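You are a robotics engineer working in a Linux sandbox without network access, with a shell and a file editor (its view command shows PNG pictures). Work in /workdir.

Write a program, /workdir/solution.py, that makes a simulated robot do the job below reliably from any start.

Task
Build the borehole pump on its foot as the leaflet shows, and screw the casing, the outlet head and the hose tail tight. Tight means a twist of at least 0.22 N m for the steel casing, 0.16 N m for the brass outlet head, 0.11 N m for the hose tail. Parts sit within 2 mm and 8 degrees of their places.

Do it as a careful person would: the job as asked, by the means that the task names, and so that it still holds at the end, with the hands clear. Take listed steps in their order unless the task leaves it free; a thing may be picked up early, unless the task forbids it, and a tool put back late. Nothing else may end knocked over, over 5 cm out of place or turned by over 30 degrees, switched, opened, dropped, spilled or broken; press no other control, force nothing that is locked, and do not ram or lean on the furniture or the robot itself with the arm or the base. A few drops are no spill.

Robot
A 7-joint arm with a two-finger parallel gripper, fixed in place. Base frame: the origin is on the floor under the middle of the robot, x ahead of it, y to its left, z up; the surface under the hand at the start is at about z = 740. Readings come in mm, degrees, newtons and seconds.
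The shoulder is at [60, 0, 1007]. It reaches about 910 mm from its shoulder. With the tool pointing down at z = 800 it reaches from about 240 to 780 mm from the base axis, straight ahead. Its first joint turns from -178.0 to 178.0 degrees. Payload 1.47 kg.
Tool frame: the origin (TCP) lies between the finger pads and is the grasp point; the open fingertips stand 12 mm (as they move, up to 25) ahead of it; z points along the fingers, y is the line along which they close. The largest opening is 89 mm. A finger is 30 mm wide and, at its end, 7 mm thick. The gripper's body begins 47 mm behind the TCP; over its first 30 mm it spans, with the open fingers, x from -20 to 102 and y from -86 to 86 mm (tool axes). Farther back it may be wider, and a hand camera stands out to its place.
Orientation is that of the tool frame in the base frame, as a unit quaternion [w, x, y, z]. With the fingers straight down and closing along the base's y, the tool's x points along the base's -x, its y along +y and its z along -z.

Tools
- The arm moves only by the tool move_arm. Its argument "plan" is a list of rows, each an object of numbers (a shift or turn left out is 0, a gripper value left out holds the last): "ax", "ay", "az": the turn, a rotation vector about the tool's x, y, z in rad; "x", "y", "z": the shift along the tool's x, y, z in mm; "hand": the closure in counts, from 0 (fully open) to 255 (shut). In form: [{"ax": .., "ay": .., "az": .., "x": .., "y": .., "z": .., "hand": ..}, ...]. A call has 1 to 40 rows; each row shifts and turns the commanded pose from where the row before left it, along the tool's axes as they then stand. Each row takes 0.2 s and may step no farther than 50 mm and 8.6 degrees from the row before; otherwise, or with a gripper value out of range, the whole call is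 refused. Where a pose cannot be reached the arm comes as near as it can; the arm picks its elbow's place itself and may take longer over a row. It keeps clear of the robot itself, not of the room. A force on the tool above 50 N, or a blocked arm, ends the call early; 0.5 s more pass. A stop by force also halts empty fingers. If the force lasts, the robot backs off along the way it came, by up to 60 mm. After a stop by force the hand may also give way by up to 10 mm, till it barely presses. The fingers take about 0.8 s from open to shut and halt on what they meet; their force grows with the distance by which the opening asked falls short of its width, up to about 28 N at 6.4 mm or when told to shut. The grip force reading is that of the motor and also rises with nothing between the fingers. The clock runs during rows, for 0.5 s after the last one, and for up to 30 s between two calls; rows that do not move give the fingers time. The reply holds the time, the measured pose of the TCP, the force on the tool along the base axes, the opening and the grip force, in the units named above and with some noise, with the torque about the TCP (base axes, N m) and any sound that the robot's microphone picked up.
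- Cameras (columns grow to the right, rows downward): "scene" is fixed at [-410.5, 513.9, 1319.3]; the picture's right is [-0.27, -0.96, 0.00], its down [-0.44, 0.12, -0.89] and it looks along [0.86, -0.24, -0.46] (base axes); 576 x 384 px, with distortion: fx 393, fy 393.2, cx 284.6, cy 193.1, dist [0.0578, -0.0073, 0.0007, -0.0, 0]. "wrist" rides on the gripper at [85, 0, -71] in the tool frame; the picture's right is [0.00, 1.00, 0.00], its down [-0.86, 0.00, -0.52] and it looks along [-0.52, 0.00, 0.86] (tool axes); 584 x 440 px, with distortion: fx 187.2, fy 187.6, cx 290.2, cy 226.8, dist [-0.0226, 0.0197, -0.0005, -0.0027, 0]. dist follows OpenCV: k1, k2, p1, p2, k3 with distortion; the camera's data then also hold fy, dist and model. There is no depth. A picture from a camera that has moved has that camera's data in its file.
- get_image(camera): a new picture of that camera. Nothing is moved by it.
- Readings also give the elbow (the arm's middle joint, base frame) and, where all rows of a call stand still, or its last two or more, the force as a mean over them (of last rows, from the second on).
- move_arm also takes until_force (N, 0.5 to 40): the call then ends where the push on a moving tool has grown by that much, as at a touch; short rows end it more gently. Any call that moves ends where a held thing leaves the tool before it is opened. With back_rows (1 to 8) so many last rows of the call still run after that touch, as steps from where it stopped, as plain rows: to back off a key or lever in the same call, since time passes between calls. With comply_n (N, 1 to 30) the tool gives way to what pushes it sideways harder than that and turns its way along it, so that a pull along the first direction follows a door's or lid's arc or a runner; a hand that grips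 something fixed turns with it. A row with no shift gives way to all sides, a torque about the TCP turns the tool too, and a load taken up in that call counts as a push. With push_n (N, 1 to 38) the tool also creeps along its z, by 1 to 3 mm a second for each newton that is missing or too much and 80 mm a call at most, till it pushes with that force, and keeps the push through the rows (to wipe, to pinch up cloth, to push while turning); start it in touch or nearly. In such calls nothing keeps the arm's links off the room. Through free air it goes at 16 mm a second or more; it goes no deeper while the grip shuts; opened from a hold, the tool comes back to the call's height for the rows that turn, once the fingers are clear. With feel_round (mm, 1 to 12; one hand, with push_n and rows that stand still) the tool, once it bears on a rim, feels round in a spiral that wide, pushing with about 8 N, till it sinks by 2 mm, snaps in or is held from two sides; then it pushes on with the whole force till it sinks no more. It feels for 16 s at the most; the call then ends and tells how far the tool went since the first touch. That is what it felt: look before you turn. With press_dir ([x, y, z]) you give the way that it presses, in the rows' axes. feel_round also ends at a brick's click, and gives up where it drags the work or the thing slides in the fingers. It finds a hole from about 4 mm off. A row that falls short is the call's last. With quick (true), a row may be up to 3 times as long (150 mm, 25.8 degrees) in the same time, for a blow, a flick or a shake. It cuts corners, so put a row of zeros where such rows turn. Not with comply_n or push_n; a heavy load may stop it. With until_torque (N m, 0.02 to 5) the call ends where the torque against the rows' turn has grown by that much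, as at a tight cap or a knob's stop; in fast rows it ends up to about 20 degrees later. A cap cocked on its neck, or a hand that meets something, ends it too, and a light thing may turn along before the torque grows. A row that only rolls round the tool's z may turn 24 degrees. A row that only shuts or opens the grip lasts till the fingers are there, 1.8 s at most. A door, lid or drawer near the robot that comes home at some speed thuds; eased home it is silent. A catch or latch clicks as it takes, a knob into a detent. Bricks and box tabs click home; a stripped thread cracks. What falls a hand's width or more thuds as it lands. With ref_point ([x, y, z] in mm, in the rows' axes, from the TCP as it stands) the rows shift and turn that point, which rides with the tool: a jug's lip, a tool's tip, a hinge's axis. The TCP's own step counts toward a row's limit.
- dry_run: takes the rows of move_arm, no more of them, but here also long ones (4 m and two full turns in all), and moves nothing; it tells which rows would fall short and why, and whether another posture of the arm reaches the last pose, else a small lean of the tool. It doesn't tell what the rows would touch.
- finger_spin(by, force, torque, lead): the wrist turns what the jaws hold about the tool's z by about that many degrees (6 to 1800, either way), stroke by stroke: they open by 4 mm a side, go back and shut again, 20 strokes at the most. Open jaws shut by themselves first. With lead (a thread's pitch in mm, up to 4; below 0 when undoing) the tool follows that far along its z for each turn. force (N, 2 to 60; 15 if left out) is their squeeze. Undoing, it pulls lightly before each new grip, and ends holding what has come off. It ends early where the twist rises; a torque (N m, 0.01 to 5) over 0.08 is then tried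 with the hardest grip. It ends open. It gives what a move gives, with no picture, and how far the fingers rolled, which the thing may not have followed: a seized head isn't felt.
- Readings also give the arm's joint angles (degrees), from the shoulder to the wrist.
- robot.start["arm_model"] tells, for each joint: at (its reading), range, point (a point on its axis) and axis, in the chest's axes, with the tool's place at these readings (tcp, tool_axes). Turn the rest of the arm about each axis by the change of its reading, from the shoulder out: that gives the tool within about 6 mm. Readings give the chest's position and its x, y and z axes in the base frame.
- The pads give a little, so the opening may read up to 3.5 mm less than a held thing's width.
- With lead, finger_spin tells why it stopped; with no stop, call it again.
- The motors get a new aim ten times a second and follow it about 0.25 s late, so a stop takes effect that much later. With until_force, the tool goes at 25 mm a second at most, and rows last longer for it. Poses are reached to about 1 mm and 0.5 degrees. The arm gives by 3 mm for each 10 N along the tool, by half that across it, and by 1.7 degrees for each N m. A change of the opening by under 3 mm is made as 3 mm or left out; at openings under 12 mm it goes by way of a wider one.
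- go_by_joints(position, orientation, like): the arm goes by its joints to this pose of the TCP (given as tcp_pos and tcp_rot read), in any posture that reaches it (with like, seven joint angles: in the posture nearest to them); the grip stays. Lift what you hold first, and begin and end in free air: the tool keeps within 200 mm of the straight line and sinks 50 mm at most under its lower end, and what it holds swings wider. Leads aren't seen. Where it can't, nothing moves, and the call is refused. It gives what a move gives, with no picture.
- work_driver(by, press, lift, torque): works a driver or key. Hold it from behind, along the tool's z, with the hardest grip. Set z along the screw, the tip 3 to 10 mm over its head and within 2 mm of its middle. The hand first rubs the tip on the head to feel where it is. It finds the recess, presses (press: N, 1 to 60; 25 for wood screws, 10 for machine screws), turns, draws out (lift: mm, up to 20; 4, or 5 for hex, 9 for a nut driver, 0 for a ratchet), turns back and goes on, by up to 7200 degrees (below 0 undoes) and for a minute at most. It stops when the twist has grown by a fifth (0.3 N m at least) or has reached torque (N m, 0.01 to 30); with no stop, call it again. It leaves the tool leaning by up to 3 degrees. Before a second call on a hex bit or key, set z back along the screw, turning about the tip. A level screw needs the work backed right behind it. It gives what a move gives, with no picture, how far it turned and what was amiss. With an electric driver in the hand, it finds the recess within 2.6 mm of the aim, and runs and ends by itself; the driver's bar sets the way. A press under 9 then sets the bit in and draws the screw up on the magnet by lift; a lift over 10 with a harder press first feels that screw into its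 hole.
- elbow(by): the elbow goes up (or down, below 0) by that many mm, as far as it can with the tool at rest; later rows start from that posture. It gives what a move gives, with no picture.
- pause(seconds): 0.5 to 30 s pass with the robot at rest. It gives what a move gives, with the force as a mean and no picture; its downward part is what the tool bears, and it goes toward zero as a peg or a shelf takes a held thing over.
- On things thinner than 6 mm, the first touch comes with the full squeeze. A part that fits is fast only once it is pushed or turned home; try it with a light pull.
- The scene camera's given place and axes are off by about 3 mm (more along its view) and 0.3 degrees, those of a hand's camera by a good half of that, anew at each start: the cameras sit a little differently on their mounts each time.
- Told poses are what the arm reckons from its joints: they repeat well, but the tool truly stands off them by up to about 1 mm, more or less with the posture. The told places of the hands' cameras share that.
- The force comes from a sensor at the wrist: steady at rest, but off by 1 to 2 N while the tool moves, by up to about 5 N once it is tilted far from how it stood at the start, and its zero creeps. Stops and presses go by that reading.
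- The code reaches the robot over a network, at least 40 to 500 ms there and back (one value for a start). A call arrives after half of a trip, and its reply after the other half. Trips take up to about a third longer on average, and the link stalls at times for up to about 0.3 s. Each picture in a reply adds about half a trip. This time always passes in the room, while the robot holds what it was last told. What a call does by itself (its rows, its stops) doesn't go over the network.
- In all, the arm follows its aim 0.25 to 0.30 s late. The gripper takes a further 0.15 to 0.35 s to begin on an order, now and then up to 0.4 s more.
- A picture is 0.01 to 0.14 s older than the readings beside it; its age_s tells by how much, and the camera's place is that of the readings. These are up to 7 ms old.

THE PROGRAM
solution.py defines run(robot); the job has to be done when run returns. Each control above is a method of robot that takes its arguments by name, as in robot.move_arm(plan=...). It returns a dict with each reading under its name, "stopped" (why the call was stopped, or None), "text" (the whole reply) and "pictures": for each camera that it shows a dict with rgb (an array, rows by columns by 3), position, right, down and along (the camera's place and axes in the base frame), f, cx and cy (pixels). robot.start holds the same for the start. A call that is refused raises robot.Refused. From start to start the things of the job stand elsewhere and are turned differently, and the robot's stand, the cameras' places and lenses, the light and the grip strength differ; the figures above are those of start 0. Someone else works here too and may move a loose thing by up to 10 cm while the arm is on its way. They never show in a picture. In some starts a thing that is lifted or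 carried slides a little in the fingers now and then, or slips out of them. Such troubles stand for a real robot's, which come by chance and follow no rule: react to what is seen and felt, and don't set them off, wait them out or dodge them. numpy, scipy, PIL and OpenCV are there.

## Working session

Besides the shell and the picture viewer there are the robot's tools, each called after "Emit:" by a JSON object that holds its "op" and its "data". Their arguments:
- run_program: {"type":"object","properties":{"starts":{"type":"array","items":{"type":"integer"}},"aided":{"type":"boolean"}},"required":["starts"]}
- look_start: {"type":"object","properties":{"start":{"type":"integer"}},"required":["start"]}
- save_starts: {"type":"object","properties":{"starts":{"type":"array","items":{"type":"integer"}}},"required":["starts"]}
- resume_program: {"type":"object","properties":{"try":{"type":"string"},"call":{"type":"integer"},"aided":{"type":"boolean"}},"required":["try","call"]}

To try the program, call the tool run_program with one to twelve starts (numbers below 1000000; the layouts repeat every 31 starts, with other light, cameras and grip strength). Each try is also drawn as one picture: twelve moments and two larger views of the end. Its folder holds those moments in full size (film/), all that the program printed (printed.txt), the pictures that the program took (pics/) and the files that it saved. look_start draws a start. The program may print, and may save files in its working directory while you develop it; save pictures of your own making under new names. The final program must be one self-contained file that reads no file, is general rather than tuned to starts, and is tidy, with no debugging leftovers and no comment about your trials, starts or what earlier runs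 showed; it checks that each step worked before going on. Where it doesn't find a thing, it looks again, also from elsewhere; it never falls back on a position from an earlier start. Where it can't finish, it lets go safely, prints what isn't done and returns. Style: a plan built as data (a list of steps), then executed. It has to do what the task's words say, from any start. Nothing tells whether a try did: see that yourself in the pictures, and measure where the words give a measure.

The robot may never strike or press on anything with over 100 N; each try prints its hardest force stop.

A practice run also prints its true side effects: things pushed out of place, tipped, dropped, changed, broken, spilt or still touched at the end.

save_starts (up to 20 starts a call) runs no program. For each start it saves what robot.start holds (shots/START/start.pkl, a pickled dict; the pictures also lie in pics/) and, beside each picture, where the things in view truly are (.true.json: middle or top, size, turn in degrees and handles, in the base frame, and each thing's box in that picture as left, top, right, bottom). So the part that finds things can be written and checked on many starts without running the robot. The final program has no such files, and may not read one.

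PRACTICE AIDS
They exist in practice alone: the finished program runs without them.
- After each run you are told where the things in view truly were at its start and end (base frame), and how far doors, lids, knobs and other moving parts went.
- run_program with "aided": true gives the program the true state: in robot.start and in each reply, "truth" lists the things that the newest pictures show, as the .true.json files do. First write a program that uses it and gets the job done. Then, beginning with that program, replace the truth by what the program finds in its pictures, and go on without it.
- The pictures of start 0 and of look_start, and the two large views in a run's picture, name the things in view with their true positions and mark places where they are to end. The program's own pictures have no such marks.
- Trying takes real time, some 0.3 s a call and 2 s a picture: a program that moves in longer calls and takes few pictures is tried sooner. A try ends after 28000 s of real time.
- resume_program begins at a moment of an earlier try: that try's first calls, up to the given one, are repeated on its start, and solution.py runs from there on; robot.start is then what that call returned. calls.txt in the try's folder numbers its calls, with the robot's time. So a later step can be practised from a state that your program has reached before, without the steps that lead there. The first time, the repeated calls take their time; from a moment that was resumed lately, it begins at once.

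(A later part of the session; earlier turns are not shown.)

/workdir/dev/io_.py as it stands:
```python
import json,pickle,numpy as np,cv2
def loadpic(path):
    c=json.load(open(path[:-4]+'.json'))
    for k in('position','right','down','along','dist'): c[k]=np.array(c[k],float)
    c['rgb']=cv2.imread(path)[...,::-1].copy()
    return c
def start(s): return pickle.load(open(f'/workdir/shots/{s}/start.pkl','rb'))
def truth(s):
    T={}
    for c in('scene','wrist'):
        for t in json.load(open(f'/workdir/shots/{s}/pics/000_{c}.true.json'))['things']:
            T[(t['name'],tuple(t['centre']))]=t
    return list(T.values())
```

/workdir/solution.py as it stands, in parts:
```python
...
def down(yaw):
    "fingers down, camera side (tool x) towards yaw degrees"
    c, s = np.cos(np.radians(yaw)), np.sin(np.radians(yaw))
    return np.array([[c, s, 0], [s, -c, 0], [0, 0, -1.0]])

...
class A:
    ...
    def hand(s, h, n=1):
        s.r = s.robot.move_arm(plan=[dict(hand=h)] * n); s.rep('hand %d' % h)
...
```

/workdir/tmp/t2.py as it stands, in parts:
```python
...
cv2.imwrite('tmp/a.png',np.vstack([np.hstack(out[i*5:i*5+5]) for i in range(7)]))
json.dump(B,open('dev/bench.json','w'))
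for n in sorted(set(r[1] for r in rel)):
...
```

View /workdir/tmp/a.png

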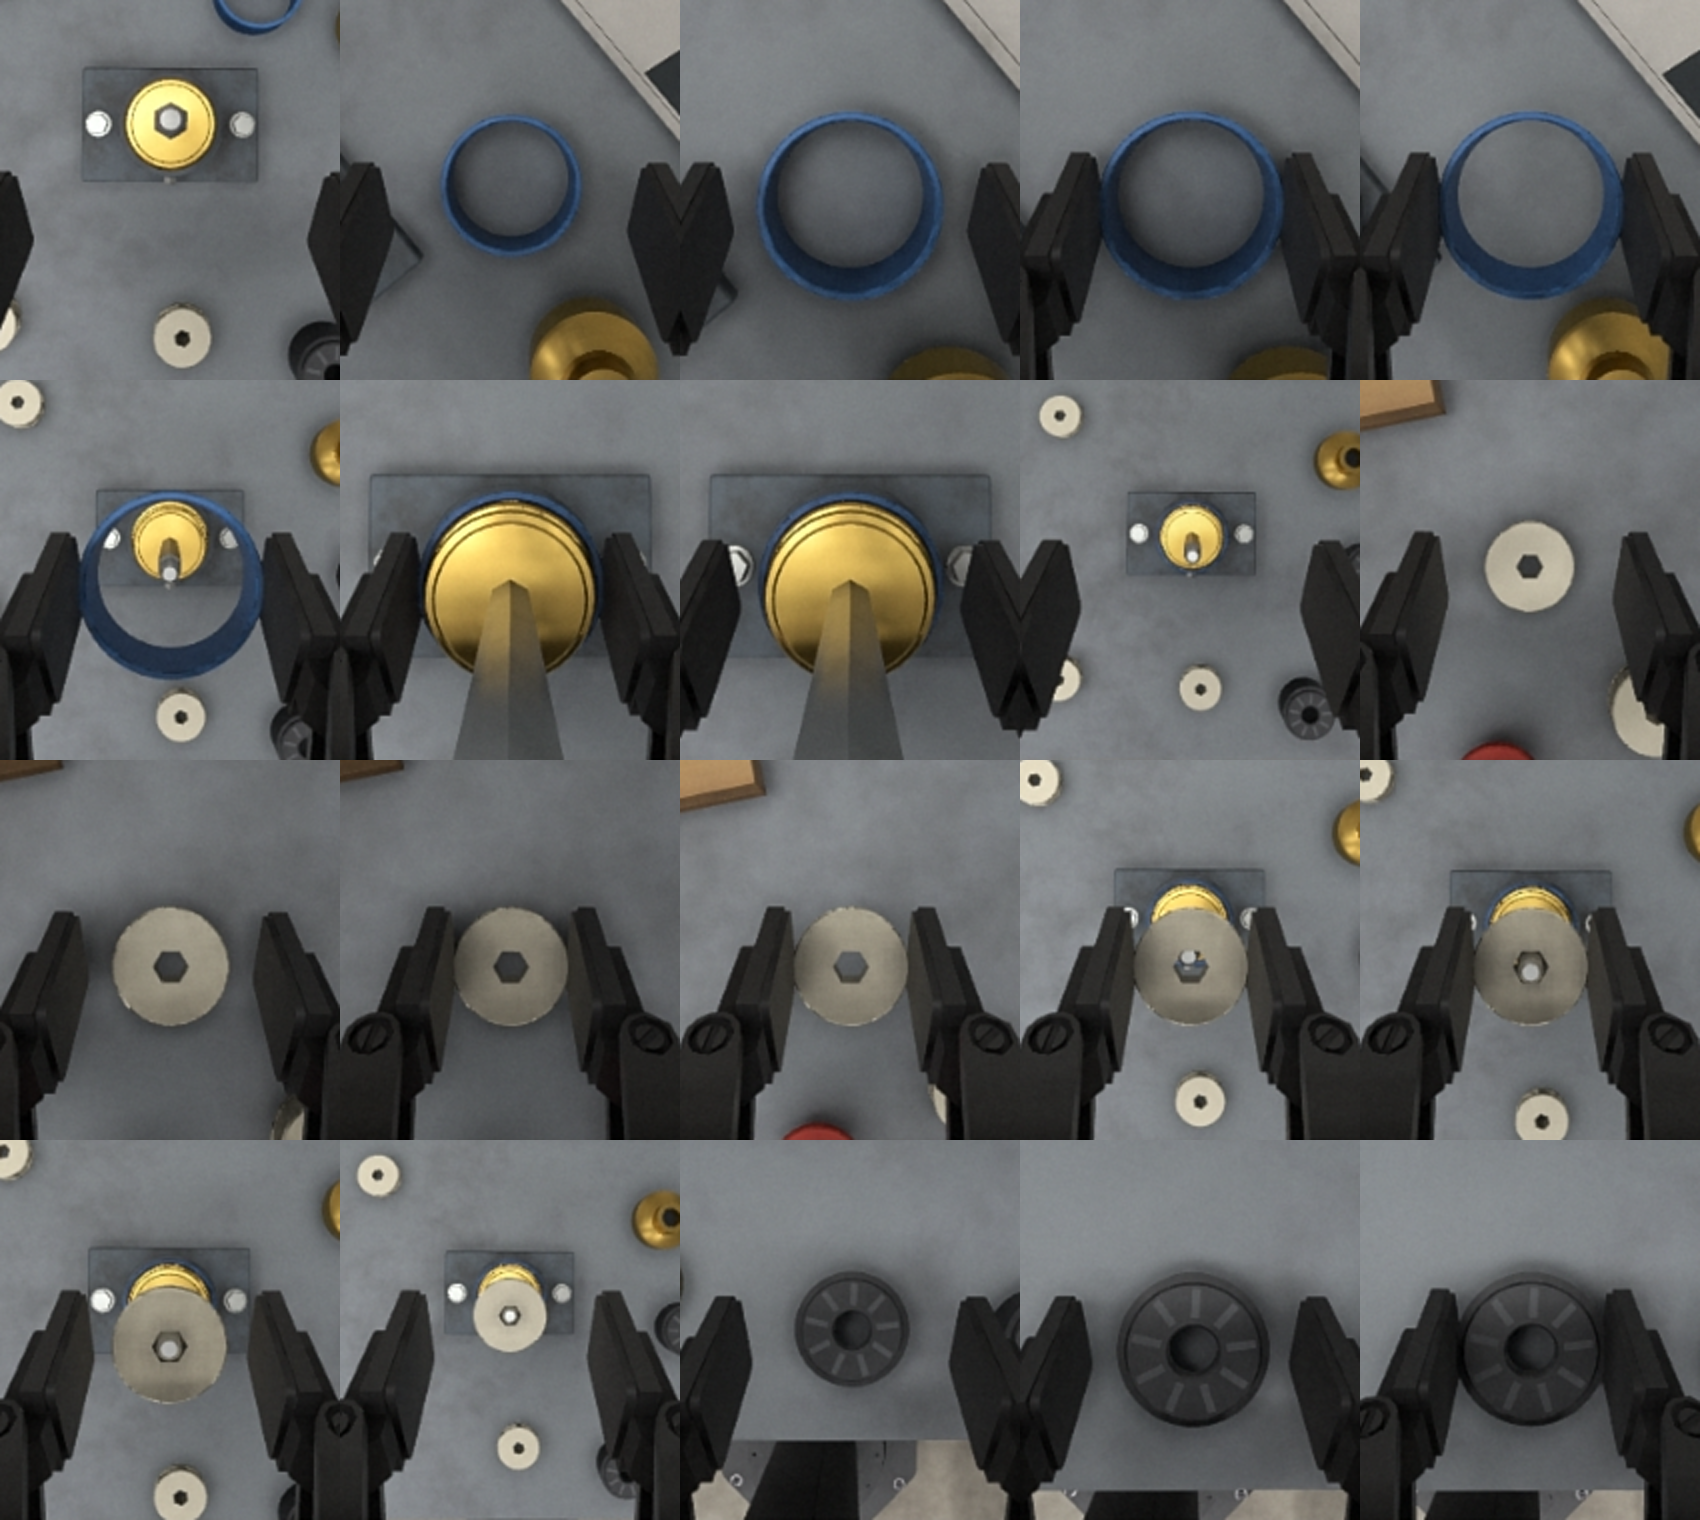

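```bash
cd /workdir; mkdir -p src
cat > src/a_geometry.py <<'E'
"""Builds the borehole pump on its foot and screws the casing, outlet head and hose tail tight.

Lengths are in mm and angles in degrees, in the base frame unless a name says otherwise.
"""
from dataclasses import dataclass, field, replace

import cv2
import numpy as np
from scipy import ndimage
from scipy.optimize import least_squares
from scipy.spatial.transform import Rotation

TABLE = 740.0
UP = np.array([0.0, 0.0, 1.0])
SHOULDER = np.array([60.0, 0.0, 0.0])
CAMERA = np.array([85.0, 0.0, -71.0])   # the wrist camera in the tool frame
LEAN = 33.0   # at this lean the camera looks straight down and the shaft passes the palm


class Trouble(Exception):
    """A step did not work out; the message says what was seen or felt."""


# ---------------------------------------------------------------- geometry

def wrap(angle, period=360.0):
    return (angle + period / 2) % period - period / 2


def heading(angle):
    return np.array([np.cos(np.radians(angle)), np.sin(np.radians(angle)), 0.0])


def bearing(vector):
    return float(np.degrees(np.arctan2(vector[1], vector[0])))


def turn(rotation_vector):
    return cv2.Rodrigues(np.radians(np.asarray(rotation_vector, float)))[0]


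def apart(a, b):
    """Distance seen from above."""
    return float(np.hypot(a[0] - b[0], a[1] - b[1]))


def at_height(point, z):
    return np.array([point[0], point[1], z], float)


def fingertip(opening):
    """How far the fingertips stand ahead of the TCP; they swing on 55 mm links."""
    return float(np.sqrt(55 ** 2 - (opening / 2 - 9) ** 2) - 30)


@dataclass(frozen=True)
class Pose:
    """A tool pose with the fingers closing level.

    yaw is the direction of the camera's side; lean swings the fingers towards that side.
    """
    at: np.ndarray
    yaw: float
    lean: float

    @property
    def axes(self):
        return turn([0, 0, self.yaw]) @ np.diag([1.0, -1.0, -1.0]) @ turn([0, self.lean, 0])

    @staticmethod
    def placing(tool_point, point, yaw, lean):
        """The pose that brings a point of the tool frame to a point in the room."""
        return Pose(point - Pose(point, yaw, lean).axes @ tool_point, yaw, lean)

    def raised(self, by):
        return replace(self, at=self.at + by * UP)

    def at_height(self, z):
        return replace(self, at=at_height(self.at, z))

    def way_to(self, goal, step=40.0, swing=7.5):
        """Poses up to goal. Long ways curve round the shoulder; the wrist never winds past its stop."""
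        a, b = self.at - SHOULDER, goal.at - SHOULDER
        sweep = wrap(bearing(b) - bearing(a))
        spin = sweep + wrap(goal.yaw - bearing(b)) - wrap(self.yaw - bearing(a))
        tip = goal.lean - self.lean
        length = np.linalg.norm(b - a) * (1 + np.radians(sweep) ** 2 / 6)
        count = int(max(1, np.ceil(length / step), np.ceil(np.hypot(spin, tip) / swing)))
        way = []
        for f in np.arange(1, count + 1) / count:
            radius = (1 - f) * np.hypot(*a[:2]) + f * np.hypot(*b[:2])
            point = SHOULDER + radius * heading(bearing(a) + f * sweep) + (a[2] + f * (b[2] - a[2])) * UP
            way.append(Pose(point, self.yaw + f * spin, self.lean + f * tip))
        return way


class Kinematics:
    """The arm's chain, used to judge reach and where the links are."""

    def __init__(self, start):
        model, chest = start["arm_model"], np.array(start["chest position"])
        self.zero, self.limits = np.array(model["at"]), np.array(model["range"])
        self.points, self.tcp = model["point"] + chest, model["tcp"] + chest
        self.axes = np.array([axis / np.linalg.norm(axis) for axis in np.array(model["axis"])])
        self.tool = Rotation.from_matrix(np.transpose(model["tool_axes"])).as_matrix()

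    def forward(self, joints):
        rotation, shift, points, axes = np.eye(3), np.zeros(3), [], []
        for point, axis, angle in zip(self.points, self.axes, joints - self.zero):
            points.append(rotation @ point + shift)
            axes.append(rotation @ axis)
            step = turn(axis * angle)
            shift = shift + rotation @ (point - step @ point)
            rotation = rotation @ step
        return rotation @ self.tcp + shift, rotation @ self.tool, np.array(points), np.array(axes)

    def solve(self, pose):
        """Joint angles for the pose with the elbow up, or None if it is out of reach."""
        facing, axes = bearing(pose.at - SHOULDER), pose.axes
        joints = np.array([facing, 20, 0, 90, 0, 70 - pose.lean / 2, wrap(facing - pose.yaw)])
        for _ in range(40):
            tcp, tool, points, joint_axes = self.forward(joints)
            error = np.r_[pose.at - tcp, 200 * cv2.Rodrigues(axes @ tool.T)[0].ravel(),
                          -200 * np.radians(joints[2])]
            if np.abs(error).max() < 0.3:
                return joints
            jacobian = np.vstack([np.cross(joint_axes, tcp - points).T, 200 * joint_axes.T, 200 * np.eye(7)[2]])
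            step = np.linalg.solve(jacobian.T @ jacobian + 30 * np.eye(7), jacobian.T @ error)
            joints = np.clip(joints + np.degrees(step) / max(1, np.abs(step).max() / 0.4),
                             self.limits[:, 0] + 6, self.limits[:, 1] - 6)
        return None


E
cat > dev/survey_data.py <<'E'
import sys
def project(cam, P):
    d = np.asarray(P, float) - cam['position']
    z = d @ cam['along']
    x, y = d @ cam['right'] / z, d @ cam['down'] / z
    k1, k2, p1, p2, k3 = cam['dist']
    r2 = x * x + y * y
    g = 1 + r2 * (k1 + r2 * (k2 + r2 * k3))
    return np.stack([cam['f'] * x * g + cam['cx'], cam['fy'] * y * g + cam['cy']], -1)
def run(robot):
    K = Kinematics(robot.start); st = {}
    k = min(BENCH, key=lambda k: sum(min(apart(t['centre'], c) for c in BENCH[k][2]) for t in robot.start['truth']))
    F = np.array([*BENCH[k][0], TABLE]); b = BENCH[k][1]
    def jump(P):
        q = K.solve(P); x, y, z, w = Rotation.from_matrix(P.axes).as_quat()
        robot.go_by_joints(position=P.at.tolist(), orientation=[w, x, y, z], like=q.tolist()); st['c'] = P
    def go(P):
        c = st['c']; rows = []
        for n in c.way_to(P):
            d = c.axes.T @ (n.at - c.at); rv = cv2.Rodrigues(c.axes.T @ n.axes)[0].ravel()
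            rows.append(dict(zip(('x', 'y', 'z', 'ax', 'ay', 'az'), np.r_[d, rv].tolist()))); c = n
        for i in range(0, len(rows), 40): r = robot.move_arm(plan=rows[i:i + 40])
        st['c'] = P; e = np.linalg.norm(r['tcp_pos'] - P.at); st['q'] = r['joint angles']
        if e > 2.5 or r['stopped']: print('short', e, r['stopped'], r['joint angles'])
    def shot(): robot.get_image(camera='wrist')
    e1, e2 = heading(b), heading(b + 90); az = bearing(F - SHOULDER)
    jump(Pose.placing(CAMERA, F + 360 * UP, az, LEAN)); shot()
    go(Pose.placing(CAMERA, F + 270 * UP, az, LEAN)); shot()
    for dy in (0, 120, -120):
        go(Pose(F + 195 * UP, az + dy, 0)); shot()
    go(Pose.placing(CAMERA, F + 275 * UP, az - 90, 0)); shot()
    go(Pose.placing(CAMERA, F + 275 * UP, az + 90, 0)); shot()
    for v, s in ((-40, 1), (220, 1), (40, -1), (-240, -1)):
        go(Pose.placing(CAMERA, F + 350 * UP + v * e2 - 10 * e1, b + s * 80, LEAN)); shot()
    for t in BENCH[k][3]:
        p = np.array(t[1]); a = bearing(p - SHOULDER); r = apart(p, SHOULDER)
        p = SHOULDER + min(r, 800) * heading(a); yaw = a if r > 420 else a + 90
        P = Pose.placing(CAMERA, at_height(p, TABLE + t[2]), yaw, LEAN)
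        go(P.at_height(1000)); go(P); shot(); go(P.at_height(1000))
    print(k, st['q'])
E
python3 - <<'E'
import sys,json,numpy as np; sys.path.insert(0,'dev')
from io_ import *
B=json.load(open('dev/bench.json')); D={}
for s in range(31):
    T=truth(s); F=np.array(B[str(s)][0]); cas=[t for t in T if 'casing' in t['name']][0]['centre']
    look=[]
    for t in T:
        c=np.array(t['centre'][:2])
        if 'casing' in t['name']: look.append(('c',t['centre'],320))
        if 'tail' in t['name'] or ('poppet' in t['name'] and (t['tilt'] or s%3==1)):
            near=np.hypot(*(c-F))<190 or np.hypot(*(c-cas[:2]))<190
            look.append(('t',t['centre'],310 if near else 210))
    D[s]=(B[str(s)][0],B[str(s)][1],[t['centre'][:2] for t in T],look)
open('solution.py','w').write(open('src/a_geometry.py').read()+'BENCH='+repr(D)+'\n'+open('dev/survey_data.py').read())
E
```

```text
(no output)
```

Emit:
{"op": "run_program", "data": {"starts": [0,2,4,11,15,17,18,20,28,13,3,10], "aided": true}}

```text
start 0: the program ran to its end; ended at 55 s after 30 calls; force stops 0; side effects: none; picture: runs/008_start0/film.png
truly, at the start (base frame, mm): blue intake screen middle [378.0, 616.0, 751.0], turned -134.0 degrees; cream impeller middle [202.0, 484.0, 746.0], turned 101.0 degrees; black diffuser middle [575.0, 221.0, 751.0], turned -35.0 degrees; cream impeller middle [284.0, 210.0, 746.0], turned 122.0 degrees; black diffuser middle [462.0, 57.0, 751.0], turned -15.0 degrees; cream impeller middle [136.0, 435.0, 746.0], turned -141.0 degrees; black diffuser middle [369.0, 134.0, 751.0], turned 161.0 degrees; cream impeller middle [323.0, 298.0, 746.0], turned 22.0 degrees; black diffuser middle [539.0, 123.0, 751.0], turned -67.0 degrees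; cream impeller middle [410.0, 423.0, 746.0], turned -60.0 degrees; black diffuser middle [665.0, 210.0, 751.0], turned -48.0 degrees; green shaft guide middle [699.0, 143.0, 755.0], turned 118.0 degrees; red poppet middle [186.0, 332.0, 755.0], turned 1.0 degrees; steel casing middle [628.0, -3.0, 812.0], turned -3.0 degrees; brass outlet head middle [424.0, 194.0, 758.0], turned -146.0 degrees; hose tail middle [292.0, 351.0, 763.0], turned 134.0 degrees
truly, at the end (base frame, mm): blue intake screen middle [378.0, 616.0, 751.0], turned -134.0 degrees; cream impeller middle [202.0, 484.0, 746.0], turned 101.0 degrees; black diffuser middle [575.0, 221.0, 751.0], turned -35.0 degrees; cream impeller middle [284.0, 210.0, 746.0], turned 122.0 degrees; black diffuser middle [462.0, 57.0, 751.0], turned -15.0 degrees; cream impeller middle [136.0, 435.0, 746.0], turned -141.0 degrees; black diffuser middle [369.0, 134.0, 751.0], turned 161.0 degrees; cream impeller middle [323.0, 298.0, 746.0], turned 22.0 degrees; black diffuser middle [539.0, 123.0, 751.0], turned -67.0 degrees; cream impeller middle [410.0, 423.0, 746.0], turned -60.0 degrees; black diffuser middle [665.0, 210.0, 751.0], turned -48.0 degrees; green shaft guide middle [699.0, 143.0, 755.0], turned 118.0 degrees; red poppet middle [186.0, 332.0, 755.0], turned 1.0 degrees; steel casing middle [628.0, -3.0, 812.0], turned -3.0 degrees; brass outlet head middle [424.0, 194.0, 758.0], turned -146.0 degrees; hose tail middle [292.0, 351.0, 763.0], turned 134.0 degrees
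0 [15.1, -49.8, 39.4, 155.3, 51.2, 41.6, -36.6]

start 2: the program ran to its end; ended at 48 s after 30 calls; force stops 0; side effects: none; picture: runs/008_start2/film.png
truly, at the start (base frame, mm): blue intake screen middle [546.0, 527.0, 751.0], turned -72.0 degrees; cream impeller middle [438.0, 661.0, 746.0], turned -52.0 degrees; black diffuser middle [637.0, 463.0, 751.0], turned 160.0 degrees; cream impeller middle [428.0, 328.0, 746.0], turned -72.0 degrees; black diffuser middle [693.0, 139.0, 751.0], turned -98.0 degrees; cream impeller middle [280.0, 482.0, 746.0], turned -51.0 degrees; black diffuser middle [543.0, 168.0, 751.0], turned 75.0 degrees; cream impeller middle [366.0, 394.0, 746.0], turned -93.0 degrees; black diffuser middle [781.0, 336.0, 751.0], turned 57.0 degrees; cream impeller middle [461.0, 264.0, 746.0], turned 44.0 degrees; black diffuser middle [894.0, 249.0, 751.0], turned 89.0 degrees; green shaft guide middle [658.0, 318.0, 755.0], turned -176.0 degrees; red poppet middle [224.0, 539.0, 755.0], turned -131.0 degrees; steel casing middle [589.0, 253.0, 812.0], turned -105.0 degrees; brass outlet head middle [796.0, 182.0, 758.0], turned 142.0 degrees; hose tail middle [502.0, 335.0, 763.0], turned -139.0 degrees
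truly, at the end (base frame, mm): blue intake screen middle [546.0, 527.0, 751.0], turned -72.0 degrees; cream impeller middle [438.0, 661.0, 746.0], turned -52.0 degrees; black diffuser middle [637.0, 463.0, 751.0], turned 160.0 degrees; cream impeller middle [428.0, 328.0, 746.0], turned -72.0 degrees; black diffuser middle [693.0, 139.0, 751.0], turned -98.0 degrees; cream impeller middle [280.0, 482.0, 746.0], turned -51.0 degrees; black diffuser middle [543.0, 168.0, 751.0], turned 75.0 degrees; cream impeller middle [366.0, 394.0, 746.0], turned -93.0 degrees; black diffuser middle [781.0, 336.0, 751.0], turned 57.0 degrees; cream impeller middle [461.0, 264.0, 746.0], turned 44.0 degrees; black diffuser middle [894.0, 249.0, 751.0], turned 89.0 degrees; green shaft guide middle [658.0, 318.0, 755.0], turned -176.0 degrees; red poppet middle [224.0, 539.0, 755.0], turned -131.0 degrees; steel casing middle [589.0, 253.0, 812.0], turned -105.0 degrees; brass outlet head middle [796.0, 182.0, 758.0], turned 142.0 degrees; hose tail middle [502.0, 335.0, 763.0], turned -139.0 degrees
2 [42.6, -9.9, -5.4, 135.9, -2.1, 21.1, 1.9]

start 4: the program ran to its end; ended at 60 s after 34 calls; force stops 0; side effects: none; picture: runs/008_start4/film.png
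truly, at the start (base frame, mm): blue intake screen middle [401.0, 440.0, 751.0], turned -56.0 degrees; cream impeller middle [385.0, 162.0, 746.0], turned -130.0 degrees; black diffuser middle [646.0, 242.0, 751.0], turned -64.0 degrees; cream impeller middle [185.0, 476.0, 746.0], turned 45.0 degrees; black diffuser middle [656.0, 93.0, 751.0], turned -170.0 degrees; cream impeller middle [218.0, 308.0, 746.0], turned -94.0 degrees; black diffuser middle [348.0, 322.0, 751.0], turned -61.0 degrees; cream impeller middle [268.0, 403.0, 746.0], turned 171.0 degrees; black diffuser middle [319.0, 206.0, 751.0], turned 174.0 degrees; cream impeller middle [486.0, 382.0, 746.0], turned 139.0 degrees; black diffuser middle [721.0, 201.0, 751.0], turned -48.0 degrees; green shaft guide middle [563.0, 43.0, 755.0], turned 123.0 degrees; red poppet middle [533.0, 332.0, 755.0], turned 114.0 degrees; steel casing middle [624.0, -53.0, 812.0], turned 6.0 degrees; brass outlet head middle [550.0, 174.0, 758.0], turned 80.0 degrees; hose tail middle [156.0, 494.0, 763.0], turned -91.0 degrees
truly, at the end (base frame, mm): blue intake screen middle [401.0, 440.0, 751.0], turned -56.0 degrees; cream impeller middle [385.0, 162.0, 746.0], turned -130.0 degrees; black diffuser middle [646.0, 242.0, 751.0], turned -64.0 degrees; cream impeller middle [185.0, 476.0, 746.0], turned 45.0 degrees; black diffuser middle [656.0, 93.0, 751.0], turned -170.0 degrees; cream impeller middle [218.0, 308.0, 746.0], turned -94.0 degrees; black diffuser middle [348.0, 322.0, 751.0], turned -61.0 degrees; cream impeller middle [268.0, 403.0, 746.0], turned 171.0 degrees; black diffuser middle [319.0, 206.0, 751.0], turned 174.0 degrees; cream impeller middle [486.0, 382.0, 746.0], turned 139.0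 degrees; black diffuser middle [721.0, 201.0, 751.0], turned -48.0 degrees; green shaft guide middle [563.0, 43.0, 755.0], turned 123.0 degrees; red poppet middle [533.0, 332.0, 755.0], turned 114.0 degrees; steel casing middle [624.0, -53.0, 812.0], turned 6.0 degrees; brass outlet head middle [550.0, 174.0, 758.0], turned 80.0 degrees; hose tail middle [156.0, 494.0, 763.0], turned -91.0 degrees
4 [66.0, -20.9, 13.5, 145.4, 11.3, 22.3, -8.2]

start 11: the program ran to its end; ended at 49 s after 30 calls; force stops 0; side effects: none; picture: runs/008_start11/film.png
truly, at the start (base frame, mm): blue intake screen middle [424.0, 238.0, 751.0], turned -39.0 degrees; cream impeller middle [502.0, 185.0, 746.0], turned 32.0 degrees; black diffuser middle [444.0, 149.0, 751.0], turned -53.0 degrees; cream impeller middle [331.0, 399.0, 746.0], turned 59.0 degrees; black diffuser middle [718.0, 218.0, 751.0], turned 129.0 degrees; cream impeller middle [317.0, 282.0, 746.0], turned -16.0 degrees; black diffuser middle [569.0, 101.0, 751.0], turned 33.0 degrees; cream impeller middle [352.0, 206.0, 746.0], turned -25.0 degrees; black diffuser middle [660.0, 166.0, 751.0], turned 0.0 degrees; cream impeller middle [644.0, 13.0, 746.0], turned 11.0 degrees; black diffuser middle [554.0, 367.0, 751.0], turned -13.0 degrees; green shaft guide middle [833.0, 112.0, 755.0], turned 110.0 degrees; red poppet middle [395.0, 325.0, 755.0], turned 101.0 degrees; steel casing middle [677.0, 293.0, 812.0], turned -118.0 degrees; brass outlet head middle [762.0, 60.0, 758.0], turned -70.0 degrees; hose tail middle [496.0, 328.0, 763.0], turned 123.0 degrees
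truly, at the end (base frame, mm): blue intake screen middle [424.0, 238.0, 751.0], turned -39.0 degrees; cream impeller middle [502.0, 185.0, 746.0], turned 32.0 degrees; black diffuser middle [444.0, 149.0, 751.0], turned -53.0 degrees; cream impeller middle [331.0, 399.0, 746.0], turned 59.0 degrees; black diffuser middle [718.0, 218.0, 751.0], turned 129.0 degrees; cream impeller middle [317.0, 282.0, 746.0], turned -16.0 degrees; black diffuser middle [569.0, 101.0, 751.0], turned 33.0 degrees; cream impeller middle [352.0, 206.0, 746.0], turned -25.0 degrees; black diffuser middle [660.0, 166.0, 751.0], turned 0.0 degrees; cream impeller middle [644.0, 13.0, 746.0], turned 11.0 degrees; black diffuser middle [554.0, 367.0, 751.0], turned -13.0 degrees; green shaft guide middle [833.0, 112.0, 755.0], turned 110.0 degrees; red poppet middle [395.0, 325.0, 755.0], turned 101.0 degrees; steel casing middle [677.0, 293.0, 812.0], turned -118.0 degrees; brass outlet head middle [762.0, 60.0, 758.0], turned -70.0 degrees; hose tail middle [496.0, 328.0, 763.0], turned 123.0 degrees
short 3.1493727710871604 None [-122.0, -36.6, 119.5, 95.9, 13.3, 39.2, 37.2]
short 2.6154729966604076 None [-122.4, -16.5, 145.8, 107.4, 18.9, 26.6, -12.8]
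11 [-112.0, 13.2, 148.9, 137.3, -16.4, 21.7, 12.1]

start 15: the program ran to its end; ended at 47 s after 34 calls; force stops 0; side effects: none; picture: runs/008_start15/film.png
truly, at the start (base frame, mm): blue intake screen middle [311.0, 688.0, 751.0], turned -62.0 degrees; cream impeller middle [189.0, 480.0, 746.0], turned 135.0 degrees; black diffuser middle [380.0, 215.0, 751.0], turned -158.0 degrees; cream impeller middle [212.0, 545.0, 746.0], turned -20.0 degrees; black diffuser middle [595.0, 297.0, 751.0], turned 146.0 degrees; cream impeller middle [343.0, 497.0, 746.0], turned 5.0 degrees; black diffuser middle [604.0, 171.0, 751.0], turned -93.0 degrees; cream impeller middle [287.0, 449.0, 746.0], turned -126.0 degrees; black diffuser middle [503.0, 142.0, 751.0], turned -112.0 degrees; cream impeller middle [425.0, 479.0, 746.0], turned -62.0 degrees; black diffuser middle [502.0, 436.0, 751.0], turned 31.0 degrees; green shaft guide middle [297.0, 285.0, 755.0], turned 101.0 degrees; red poppet middle [499.0, 345.0, 755.0], turned -124.0 degrees; steel casing middle [491.0, 263.0, 812.0], turned 163.0 degrees; brass outlet head middle [746.0, 199.0, 758.0], turned 166.0 degrees; hose tail middle [378.0, 334.0, 763.0], turned -119.0 degrees
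truly, at the end (base frame, mm): blue intake screen middle [311.0, 688.0, 751.0], turned -62.0 degrees; cream impeller middle [189.0, 480.0, 746.0], turned 135.0 degrees; black diffuser middle [380.0, 215.0, 751.0], turned -158.0 degrees; cream impeller middle [212.0, 545.0, 746.0], turned -20.0 degrees; black diffuser middle [595.0, 297.0, 751.0], turned 146.0 degrees; cream impeller middle [343.0, 497.0, 746.0], turned 5.0 degrees; black diffuser middle [604.0, 171.0, 751.0], turned -93.0 degrees; cream impeller middle [287.0, 449.0, 746.0], turned -126.0 degrees; black diffuser middle [503.0, 142.0, 751.0], turned -112.0 degrees; cream impeller middle [425.0, 479.0, 746.0], turned -62.0 degrees; black diffuser middle [502.0, 436.0, 751.0], turned 31.0 degrees; green shaft guide middle [297.0, 285.0, 755.0], turned 101.0 degrees; red poppet middle [499.0, 345.0, 755.0], turned -124.0 degrees; steel casing middle [491.0, 263.0, 812.0], turned 163.0 degrees; brass outlet head middle [746.0, 199.0, 758.0], turned 166.0 degrees; hose tail middle [378.0, 334.0, 763.0], turned -119.0 degrees
15 [29.9, -30.7, 17.3, 152.2, 18.7, 25.1, -13.4]

start 17: the program ran to its end; ended at 55 s after 30 calls; force stops 0; side effects: none; picture: runs/008_start17/film.png
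truly, at the start (base frame, mm): blue intake screen middle [477.0, 510.0, 751.0], turned -133.0 degrees; cream impeller middle [392.0, 334.0, 746.0], turned -92.0 degrees; black diffuser middle [287.0, 371.0, 751.0], turned 123.0 degrees; cream impeller middle [210.0, 525.0, 746.0], turned 95.0 degrees; black diffuser middle [690.0, 303.0, 751.0], turned 44.0 degrees; cream impeller middle [261.0, 574.0, 746.0], turned -143.0 degrees; black diffuser middle [647.0, 360.0, 751.0], turned -144.0 degrees; cream impeller middle [492.0, 275.0, 746.0], turned -88.0 degrees; black diffuser middle [613.0, 35.0, 751.0], turned 38.0 degrees; cream impeller middle [460.0, 660.0, 746.0], turned 123.0 degrees; black diffuser middle [412.0, 234.0, 751.0], turned -169.0 degrees; green shaft guide middle [575.0, 227.0, 755.0], turned -22.0 degrees; red poppet middle [334.0, 427.0, 755.0], turned 107.0 degrees; steel casing middle [899.0, 291.0, 812.0], turned 42.0 degrees; brass outlet head middle [870.0, 131.0, 758.0], turned 26.0 degrees; hose tail middle [549.0, 473.0, 763.0], turned -127.0 degrees
truly, at the end (base frame, mm): blue intake screen middle [477.0, 510.0, 751.0], turned -133.0 degrees; cream impeller middle [392.0, 334.0, 746.0], turned -92.0 degrees; black diffuser middle [287.0, 371.0, 751.0], turned 123.0 degrees; cream impeller middle [210.0, 525.0, 746.0], turned 95.0 degrees; black diffuser middle [690.0, 303.0, 751.0], turned 44.0 degrees; cream impeller middle [261.0, 574.0, 746.0], turned -143.0 degrees; black diffuser middle [647.0, 360.0, 751.0], turned -144.0 degrees; cream impeller middle [492.0, 275.0, 746.0], turned -88.0 degrees; black diffuser middle [613.0, 35.0, 751.0], turned 38.0 degrees; cream impeller middle [460.0, 660.0, 746.0], turned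 123.0 degrees; black diffuser middle [412.0, 234.0, 751.0], turned -169.0 degrees; green shaft guide middle [575.0, 227.0, 755.0], turned -22.0 degrees; red poppet middle [334.0, 427.0, 755.0], turned 107.0 degrees; steel casing middle [899.0, 291.0, 812.0], turned 42.0 degrees; brass outlet head middle [870.0, 131.0, 758.0], turned 26.0 degrees; hose tail middle [549.0, 473.0, 763.0], turned -127.0 degrees
17 [-3.4, 20.7, 51.8, 107.0, -31.3, 29.4, 21.3]

start 18: the program ran to its end; ended at 50 s after 30 calls; force stops 0; side effects: none; picture: runs/008_start18/film.png
truly, at the start (base frame, mm): blue intake screen middle [400.0, 421.0, 751.0], turned -98.0 degrees; cream impeller middle [429.0, 131.0, 746.0], turned 74.0 degrees; black diffuser middle [614.0, 272.0, 751.0], turned -92.0 degrees; cream impeller middle [304.0, 335.0, 745.0], turned -64.0 degrees; black diffuser middle [486.0, 81.0, 751.0], turned 137.0 degrees; cream impeller middle [501.0, 332.0, 746.0], turned -106.0 degrees; black diffuser middle [838.0, 273.0, 751.0], turned -141.0 degrees; cream impeller middle [373.0, 535.0, 746.0], turned -39.0 degrees; black diffuser middle [822.0, 134.0, 751.0], turned -134.0 degrees; cream impeller middle [384.0, 200.0, 746.0], turned -129.0 degrees; black diffuser middle [565.0, -14.0, 751.0], turned -63.0 degrees; green shaft guide middle [645.0, 18.0, 755.0], turned -138.0 degrees; red poppet middle [224.0, 275.0, 755.0], turned 93.0 degrees; steel casing middle [697.0, 132.0, 812.0], turned -48.0 degrees; brass outlet head middle [610.0, 151.0, 758.0], turned -45.0 degrees; hose tail middle [332.0, 350.0, 751.0], turned 51.0 degrees
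truly, at the end (base frame, mm): blue intake screen middle [400.0, 421.0, 751.0], turned -98.0 degrees; cream impeller middle [429.0, 131.0, 746.0], turned 74.0 degrees; black diffuser middle [614.0, 272.0, 751.0], turned -92.0 degrees; cream impeller middle [304.0, 335.0, 745.0], turned -64.0 degrees; black diffuser middle [486.0, 81.0, 751.0], turned 137.0 degrees; cream impeller middle [501.0, 332.0, 746.0], turned -106.0 degrees; black diffuser middle [838.0, 273.0, 751.0], turned -141.0 degrees; cream impeller middle [373.0, 535.0, 746.0], turned -39.0 degrees; black diffuser middle [822.0, 134.0, 751.0], turned -134.0 degrees; cream impeller middle [384.0, 200.0, 746.0], turned -129.0 degrees; black diffuser middle [565.0, -14.0, 751.0], turned -63.0 degrees; green shaft guide middle [645.0, 18.0, 755.0], turned -138.0 degrees; red poppet middle [224.0, 275.0, 755.0], turned 93.0 degrees; steel casing middle [697.0, 132.0, 812.0], turned -48.0 degrees; brass outlet head middle [610.0, 151.0, 758.0], turned -45.0 degrees; hose tail middle [332.0, 350.0, 751.0], turned 51.0 degrees
18 [-102.9, 36.7, 154.3, 154.1, -31.3, 29.4, 22.8]

start 20: the program ran to its end; ended at 64 s after 34 calls; force stops 0; side effects: none; picture: runs/008_start20/film.png
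truly, at the start (base frame, mm): blue intake screen middle [619.0, -160.0, 751.0], turned 100.0 degrees; cream impeller middle [397.0, 2.0, 746.0], turned -94.0 degrees; black diffuser middle [382.0, -325.0, 751.0], turned 89.0 degrees; cream impeller middle [432.0, -196.0, 746.0], turned -50.0 degrees; black diffuser middle [415.0, -405.0, 751.0], turned 176.0 degrees; cream impeller middle [738.0, 124.0, 746.0], turned -27.0 degrees; black diffuser middle [339.0, -191.0, 751.0], turned -11.0 degrees; cream impeller middle [360.0, -114.0, 746.0], turned 165.0 degrees; black diffuser middle [483.0, -318.0, 751.0], turned 89.0 degrees; cream impeller middle [391.0, 149.0, 746.0], turned 111.0 degrees; black diffuser middle [713.0, -432.0, 751.0], turned -10.0 degrees; green shaft guide middle [539.0, -471.0, 755.0], turned -169.0 degrees; red poppet middle [405.0, -29.0, 758.0], turned 30.0 degrees; steel casing middle [560.0, -566.0, 812.0], turned 61.0 degrees; brass outlet head middle [597.0, -283.0, 758.0], turned 10.0 degrees; hose tail middle [487.0, 65.0, 763.0], turned -62.0 degrees
truly, at the end (base frame, mm): blue intake screen middle [619.0, -160.0, 751.0], turned 100.0 degrees; cream impeller middle [397.0, 2.0, 746.0], turned -94.0 degrees; black diffuser middle [382.0, -325.0, 751.0], turned 89.0 degrees; cream impeller middle [432.0, -196.0, 746.0], turned -50.0 degrees; black diffuser middle [415.0, -405.0, 751.0], turned 176.0 degrees; cream impeller middle [738.0, 124.0, 746.0], turned -27.0 degrees; black diffuser middle [339.0, -191.0, 751.0], turned -11.0 degrees; cream impeller middle [360.0, -114.0, 746.0], turned 165.0 degrees; black diffuser middle [483.0, -318.0, 751.0], turned 89.0 degrees; cream impeller middle [391.0, 149.0, 746.0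], turned 111.0 degrees; black diffuser middle [713.0, -432.0, 751.0], turned -10.0 degrees; green shaft guide middle [539.0, -471.0, 755.0], turned -169.0 degrees; red poppet middle [405.0, -29.0, 758.0], turned 30.0 degrees; steel casing middle [560.0, -566.0, 812.0], turned 61.0 degrees; brass outlet head middle [597.0, -283.0, 758.0], turned 10.0 degrees; hose tail middle [487.0, 65.0, 763.0], turned -62.0 degrees
20 [-5.8, -37.5, 15.3, 156.7, 19.3, 27.8, -13.9]

start 28: the program ran to its end; ended at 64 s after 34 calls; force stops 0; side effects: none; picture: runs/008_start28/film.png
truly, at the start (base frame, mm): blue intake screen middle [707.0, -112.0, 751.0], turned 14.0 degrees; cream impeller middle [455.0, -14.0, 746.0], turned -92.0 degrees; black diffuser middle [499.0, -87.0, 751.0], turned 22.0 degrees; cream impeller middle [688.0, -9.0, 746.0], turned 179.0 degrees; black diffuser middle [555.0, -169.0, 751.0], turned 135.0 degrees; cream impeller middle [544.0, 5.0, 745.0], turned -107.0 degrees; black diffuser middle [679.0, -281.0, 751.0], turned 170.0 degrees; cream impeller middle [565.0, 212.0, 746.0], turned 45.0 degrees; black diffuser middle [630.0, -463.0, 751.0], turned 81.0 degrees; cream impeller middle [504.0, 80.0, 746.0], turned -138.0 degrees; black diffuser middle [466.0, -221.0, 751.0], turned -73.0 degrees; green shaft guide middle [492.0, -318.0, 755.0], turned 180.0 degrees; red poppet middle [546.0, -6.0, 766.0], turned 147.0 degrees; steel casing middle [766.0, -472.0, 812.0], turned 137.0 degrees; brass outlet head middle [749.0, -367.0, 758.0], turned -171.0 degrees; hose tail middle [599.0, 98.0, 763.0], turned 129.0 degrees
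truly, at the end (base frame, mm): blue intake screen middle [707.0, -112.0, 751.0], turned 14.0 degrees; cream impeller middle [455.0, -14.0, 746.0], turned -92.0 degrees; black diffuser middle [499.0, -87.0, 751.0], turned 22.0 degrees; cream impeller middle [688.0, -9.0, 746.0], turned 179.0 degrees; black diffuser middle [555.0, -169.0, 751.0], turned 135.0 degrees; cream impeller middle [544.0, 5.0, 745.0], turned -107.0 degrees; black diffuser middle [679.0, -281.0, 751.0], turned 170.0 degrees; cream impeller middle [565.0, 212.0, 746.0], turned 45.0 degrees; black diffuser middle [630.0, -463.0, 751.0], turned 81.0 degrees; cream impeller middle [504.0, 80.0, 746.0], turned -138.0 degrees; black diffuser middle [466.0, -221.0, 751.0], turned -73.0 degrees; green shaft guide middle [492.0, -318.0, 755.0], turned 180.0 degrees; red poppet middle [546.0, -6.0, 766.0], turned 147.0 degrees; steel casing middle [766.0, -472.0, 812.0], turned 137.0 degrees; brass outlet head middle [749.0, -367.0, 758.0], turned -171.0 degrees; hose tail middle [599.0, 98.0, 763.0], turned 129.0 degrees
28 [-18.5, -12.8, 28.9, 137.1, 15.1, 21.6, -11.1]

start 13: the program ran to its end; ended at 57 s after 34 calls; force stops 0; side effects: none; picture: runs/008_start13/film.png
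truly, at the start (base frame, mm): blue intake screen middle [482.0, 614.0, 751.0], turned -45.0 degrees; cream impeller middle [366.0, 368.0, 746.0], turned 81.0 degrees; black diffuser middle [458.0, 110.0, 751.0], turned 124.0 degrees; cream impeller middle [138.0, 459.0, 746.0], turned 71.0 degrees; black diffuser middle [705.0, 124.0, 751.0], turned -150.0 degrees; cream impeller middle [310.0, 452.0, 746.0], turned -146.0 degrees; black diffuser middle [356.0, 246.0, 751.0], turned 155.0 degrees; cream impeller middle [482.0, 432.0, 746.0], turned -105.0 degrees; black diffuser middle [606.0, 137.0, 751.0], turned -168.0 degrees; cream impeller middle [457.0, 239.0, 746.0], turned -54.0 degrees; black diffuser middle [521.0, 213.0, 751.0], turned 138.0 degrees; green shaft guide middle [862.0, 199.0, 755.0], turned 25.0 degrees; red poppet middle [227.0, 381.0, 755.0], turned 84.0 degrees; steel casing middle [654.0, 218.0, 812.0], turned 150.0 degrees; brass outlet head middle [610.0, 331.0, 758.0], turned -131.0 degrees; hose tail middle [510.0, 467.0, 763.0], turned -116.0 degrees
truly, at the end (base frame, mm): blue intake screen middle [482.0, 614.0, 751.0], turned -45.0 degrees; cream impeller middle [366.0, 368.0, 746.0], turned 81.0 degrees; black diffuser middle [458.0, 110.0, 751.0], turned 124.0 degrees; cream impeller middle [138.0, 459.0, 746.0], turned 71.0 degrees; black diffuser middle [705.0, 124.0, 751.0], turned -150.0 degrees; cream impeller middle [310.0, 452.0, 746.0], turned -146.0 degrees; black diffuser middle [356.0, 246.0, 751.0], turned 155.0 degrees; cream impeller middle [482.0, 432.0, 746.0], turned -105.0 degrees; black diffuser middle [606.0, 137.0, 751.0], turned -168.0 degrees; cream impeller middle [457.0, 239.0, 746.0], turned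 -54.0 degrees; black diffuser middle [521.0, 213.0, 751.0], turned 138.0 degrees; green shaft guide middle [862.0, 199.0, 755.0], turned 25.0 degrees; red poppet middle [227.0, 381.0, 755.0], turned 84.0 degrees; steel casing middle [654.0, 218.0, 812.0], turned 150.0 degrees; brass outlet head middle [610.0, 331.0, 758.0], turned -131.0 degrees; hose tail middle [510.0, 467.0, 763.0], turned -116.0 degrees
13 [19.4, 8.4, 27.3, 116.1, -8.2, 23.6, 5.5]

start 3: the program ran to its end; ended at 50 s after 30 calls; force stops 0; side effects: none; picture: runs/008_start3/film.png
truly, at the start (base frame, mm): blue intake screen middle [425.0, 230.0, 751.0], turned 12.0 degrees; cream impeller middle [418.0, 438.0, 746.0], turned -47.0 degrees; black diffuser middle [681.0, 94.0, 751.0], turned -48.0 degrees; cream impeller middle [352.0, 412.0, 746.0], turned -121.0 degrees; black diffuser middle [504.0, 181.0, 751.0], turned 79.0 degrees; cream impeller middle [530.0, 419.0, 746.0], turned 164.0 degrees; black diffuser middle [583.0, -9.0, 751.0], turned -114.0 degrees; cream impeller middle [220.0, 346.0, 746.0], turned -24.0 degrees; black diffuser middle [657.0, 166.0, 751.0], turned -44.0 degrees; cream impeller middle [427.0, 542.0, 746.0], turned -42.0 degrees; black diffuser middle [560.0, 238.0, 751.0], turned 41.0 degrees; green shaft guide middle [608.0, 346.0, 755.0], turned 57.0 degrees; red poppet middle [466.0, 486.0, 755.0], turned -96.0 degrees; steel casing middle [832.0, 196.0, 812.0], turned -5.0 degrees; brass outlet head middle [733.0, 229.0, 758.0], turned -163.0 degrees; hose tail middle [173.0, 433.0, 763.0], turned -41.0 degrees
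truly, at the end (base frame, mm): blue intake screen middle [425.0, 230.0, 751.0], turned 12.0 degrees; cream impeller middle [418.0, 438.0, 746.0], turned -47.0 degrees; black diffuser middle [681.0, 94.0, 751.0], turned -48.0 degrees; cream impeller middle [352.0, 412.0, 746.0], turned -121.0 degrees; black diffuser middle [504.0, 181.0, 751.0], turned 79.0 degrees; cream impeller middle [530.0, 419.0, 746.0], turned 164.0 degrees; black diffuser middle [583.0, -9.0, 751.0], turned -114.0 degrees; cream impeller middle [220.0, 346.0, 746.0], turned -24.0 degrees; black diffuser middle [657.0, 166.0, 751.0], turned -44.0 degrees; cream impeller middle [427.0, 542.0, 746.0], turned -42.0 degrees; black diffuser middle [560.0, 238.0, 751.0], turned 41.0 degrees; green shaft guide middle [608.0, 346.0, 755.0], turned 57.0 degrees; red poppet middle [466.0, 486.0, 755.0], turned -96.0 degrees; steel casing middle [832.0, 196.0, 812.0], turned -5.0 degrees; brass outlet head middle [733.0, 229.0, 758.0], turned -163.0 degrees; hose tail middle [173.0, 433.0, 763.0], turned -41.0 degrees
3 [-50.5, 49.9, 131.1, 149.8, -60.3, 45.6, 43.3]

start 10: the program ran to its end; ended at 63 s after 34 calls; force stops 0; side effects: none; picture: runs/008_start10/film.png
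truly, at the start (base frame, mm): blue intake screen middle [485.0, 515.0, 751.0], turned -37.0 degrees; cream impeller middle [434.0, 318.0, 746.0], turned 49.0 degrees; black diffuser middle [618.0, 127.0, 751.0], turned -47.0 degrees; cream impeller middle [417.0, 442.0, 746.0], turned 62.0 degrees; black diffuser middle [460.0, 235.0, 751.0], turned 155.0 degrees; cream impeller middle [265.0, 326.0, 746.0], turned -39.0 degrees; black diffuser middle [682.0, 321.0, 751.0], turned 62.0 degrees; cream impeller middle [561.0, 189.0, 746.0], turned 134.0 degrees; black diffuser middle [350.0, 357.0, 751.0], turned 111.0 degrees; cream impeller middle [400.0, 632.0, 746.0], turned 46.0 degrees; black diffuser middle [539.0, 92.0, 751.0], turned 28.0 degrees; green shaft guide middle [586.0, 267.0, 755.0], turned -131.0 degrees; red poppet middle [282.0, 427.0, 755.0], turned -156.0 degrees; steel casing middle [780.0, 248.0, 812.0], turned 137.0 degrees; brass outlet head middle [837.0, 120.0, 758.0], turned 122.0 degrees; hose tail middle [322.0, 535.0, 763.0], turned 75.0 degrees
truly, at the end (base frame, mm): blue intake screen middle [485.0, 515.0, 751.0], turned -37.0 degrees; cream impeller middle [434.0, 318.0, 746.0], turned 49.0 degrees; black diffuser middle [618.0, 127.0, 751.0], turned -47.0 degrees; cream impeller middle [417.0, 442.0, 746.0], turned 62.0 degrees; black diffuser middle [460.0, 235.0, 751.0], turned 155.0 degrees; cream impeller middle [265.0, 326.0, 746.0], turned -39.0 degrees; black diffuser middle [682.0, 321.0, 751.0], turned 62.0 degrees; cream impeller middle [561.0, 189.0, 746.0], turned 134.0 degrees; black diffuser middle [350.0, 357.0, 751.0], turned 111.0 degrees; cream impeller middle [400.0, 632.0, 746.0], turned 46.0 degrees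; black diffuser middle [539.0, 92.0, 751.0], turned 28.0 degrees; green shaft guide middle [586.0, 267.0, 755.0], turned -131.0 degrees; red poppet middle [282.0, 427.0, 755.0], turned -156.0 degrees; steel casing middle [780.0, 248.0, 812.0], turned 137.0 degrees; brass outlet head middle [837.0, 120.0, 758.0], turned 122.0 degrees; hose tail middle [322.0, 535.0, 763.0], turned 75.0 degrees
10 [55.0, -2.0, 8.9, 127.7, 0.6, 21.4, -0.4]
```

```bash
cd /workdir; python3 -c "
import cv2,glob,numpy as np
S=[0,2,4,11,15,17,18,20,28,13,3,10]
F={s:sorted(glob.glob(f'runs/008_start{s}/pics/*wrist.png'))[1:] for s in S}
ims=[cv2.imread(F[s][i])[:365] for s in (2,11,13) for i in (0,8,10)]
cv2.imwrite('tmp/a.png',np.vstack([np.hstack(ims[i*3:i*3+3]) for i in range(3)]))
ims=[cv2.resize(cv2.imread(x)[187:267,250:330],None,fx=2.7,fy=2.7,interpolation=cv2.INTER_CUBIC) for s in S for x in F[s][11:]]
ims+=[cv2.resize(cv2.imread(F[s][1])[197:267,255:325],ims[0].shape[:2],interpolation=cv2.INTER_CUBIC) for s in S[:10]]
while len(ims)%8: ims.append(ims[0]*0)
cv2.imwrite('tmp/b.png',np.vstack([np.hstack(ims[i:i+8]) for i in range(0,len(ims),8)]))"
```

```text
(no output)
```

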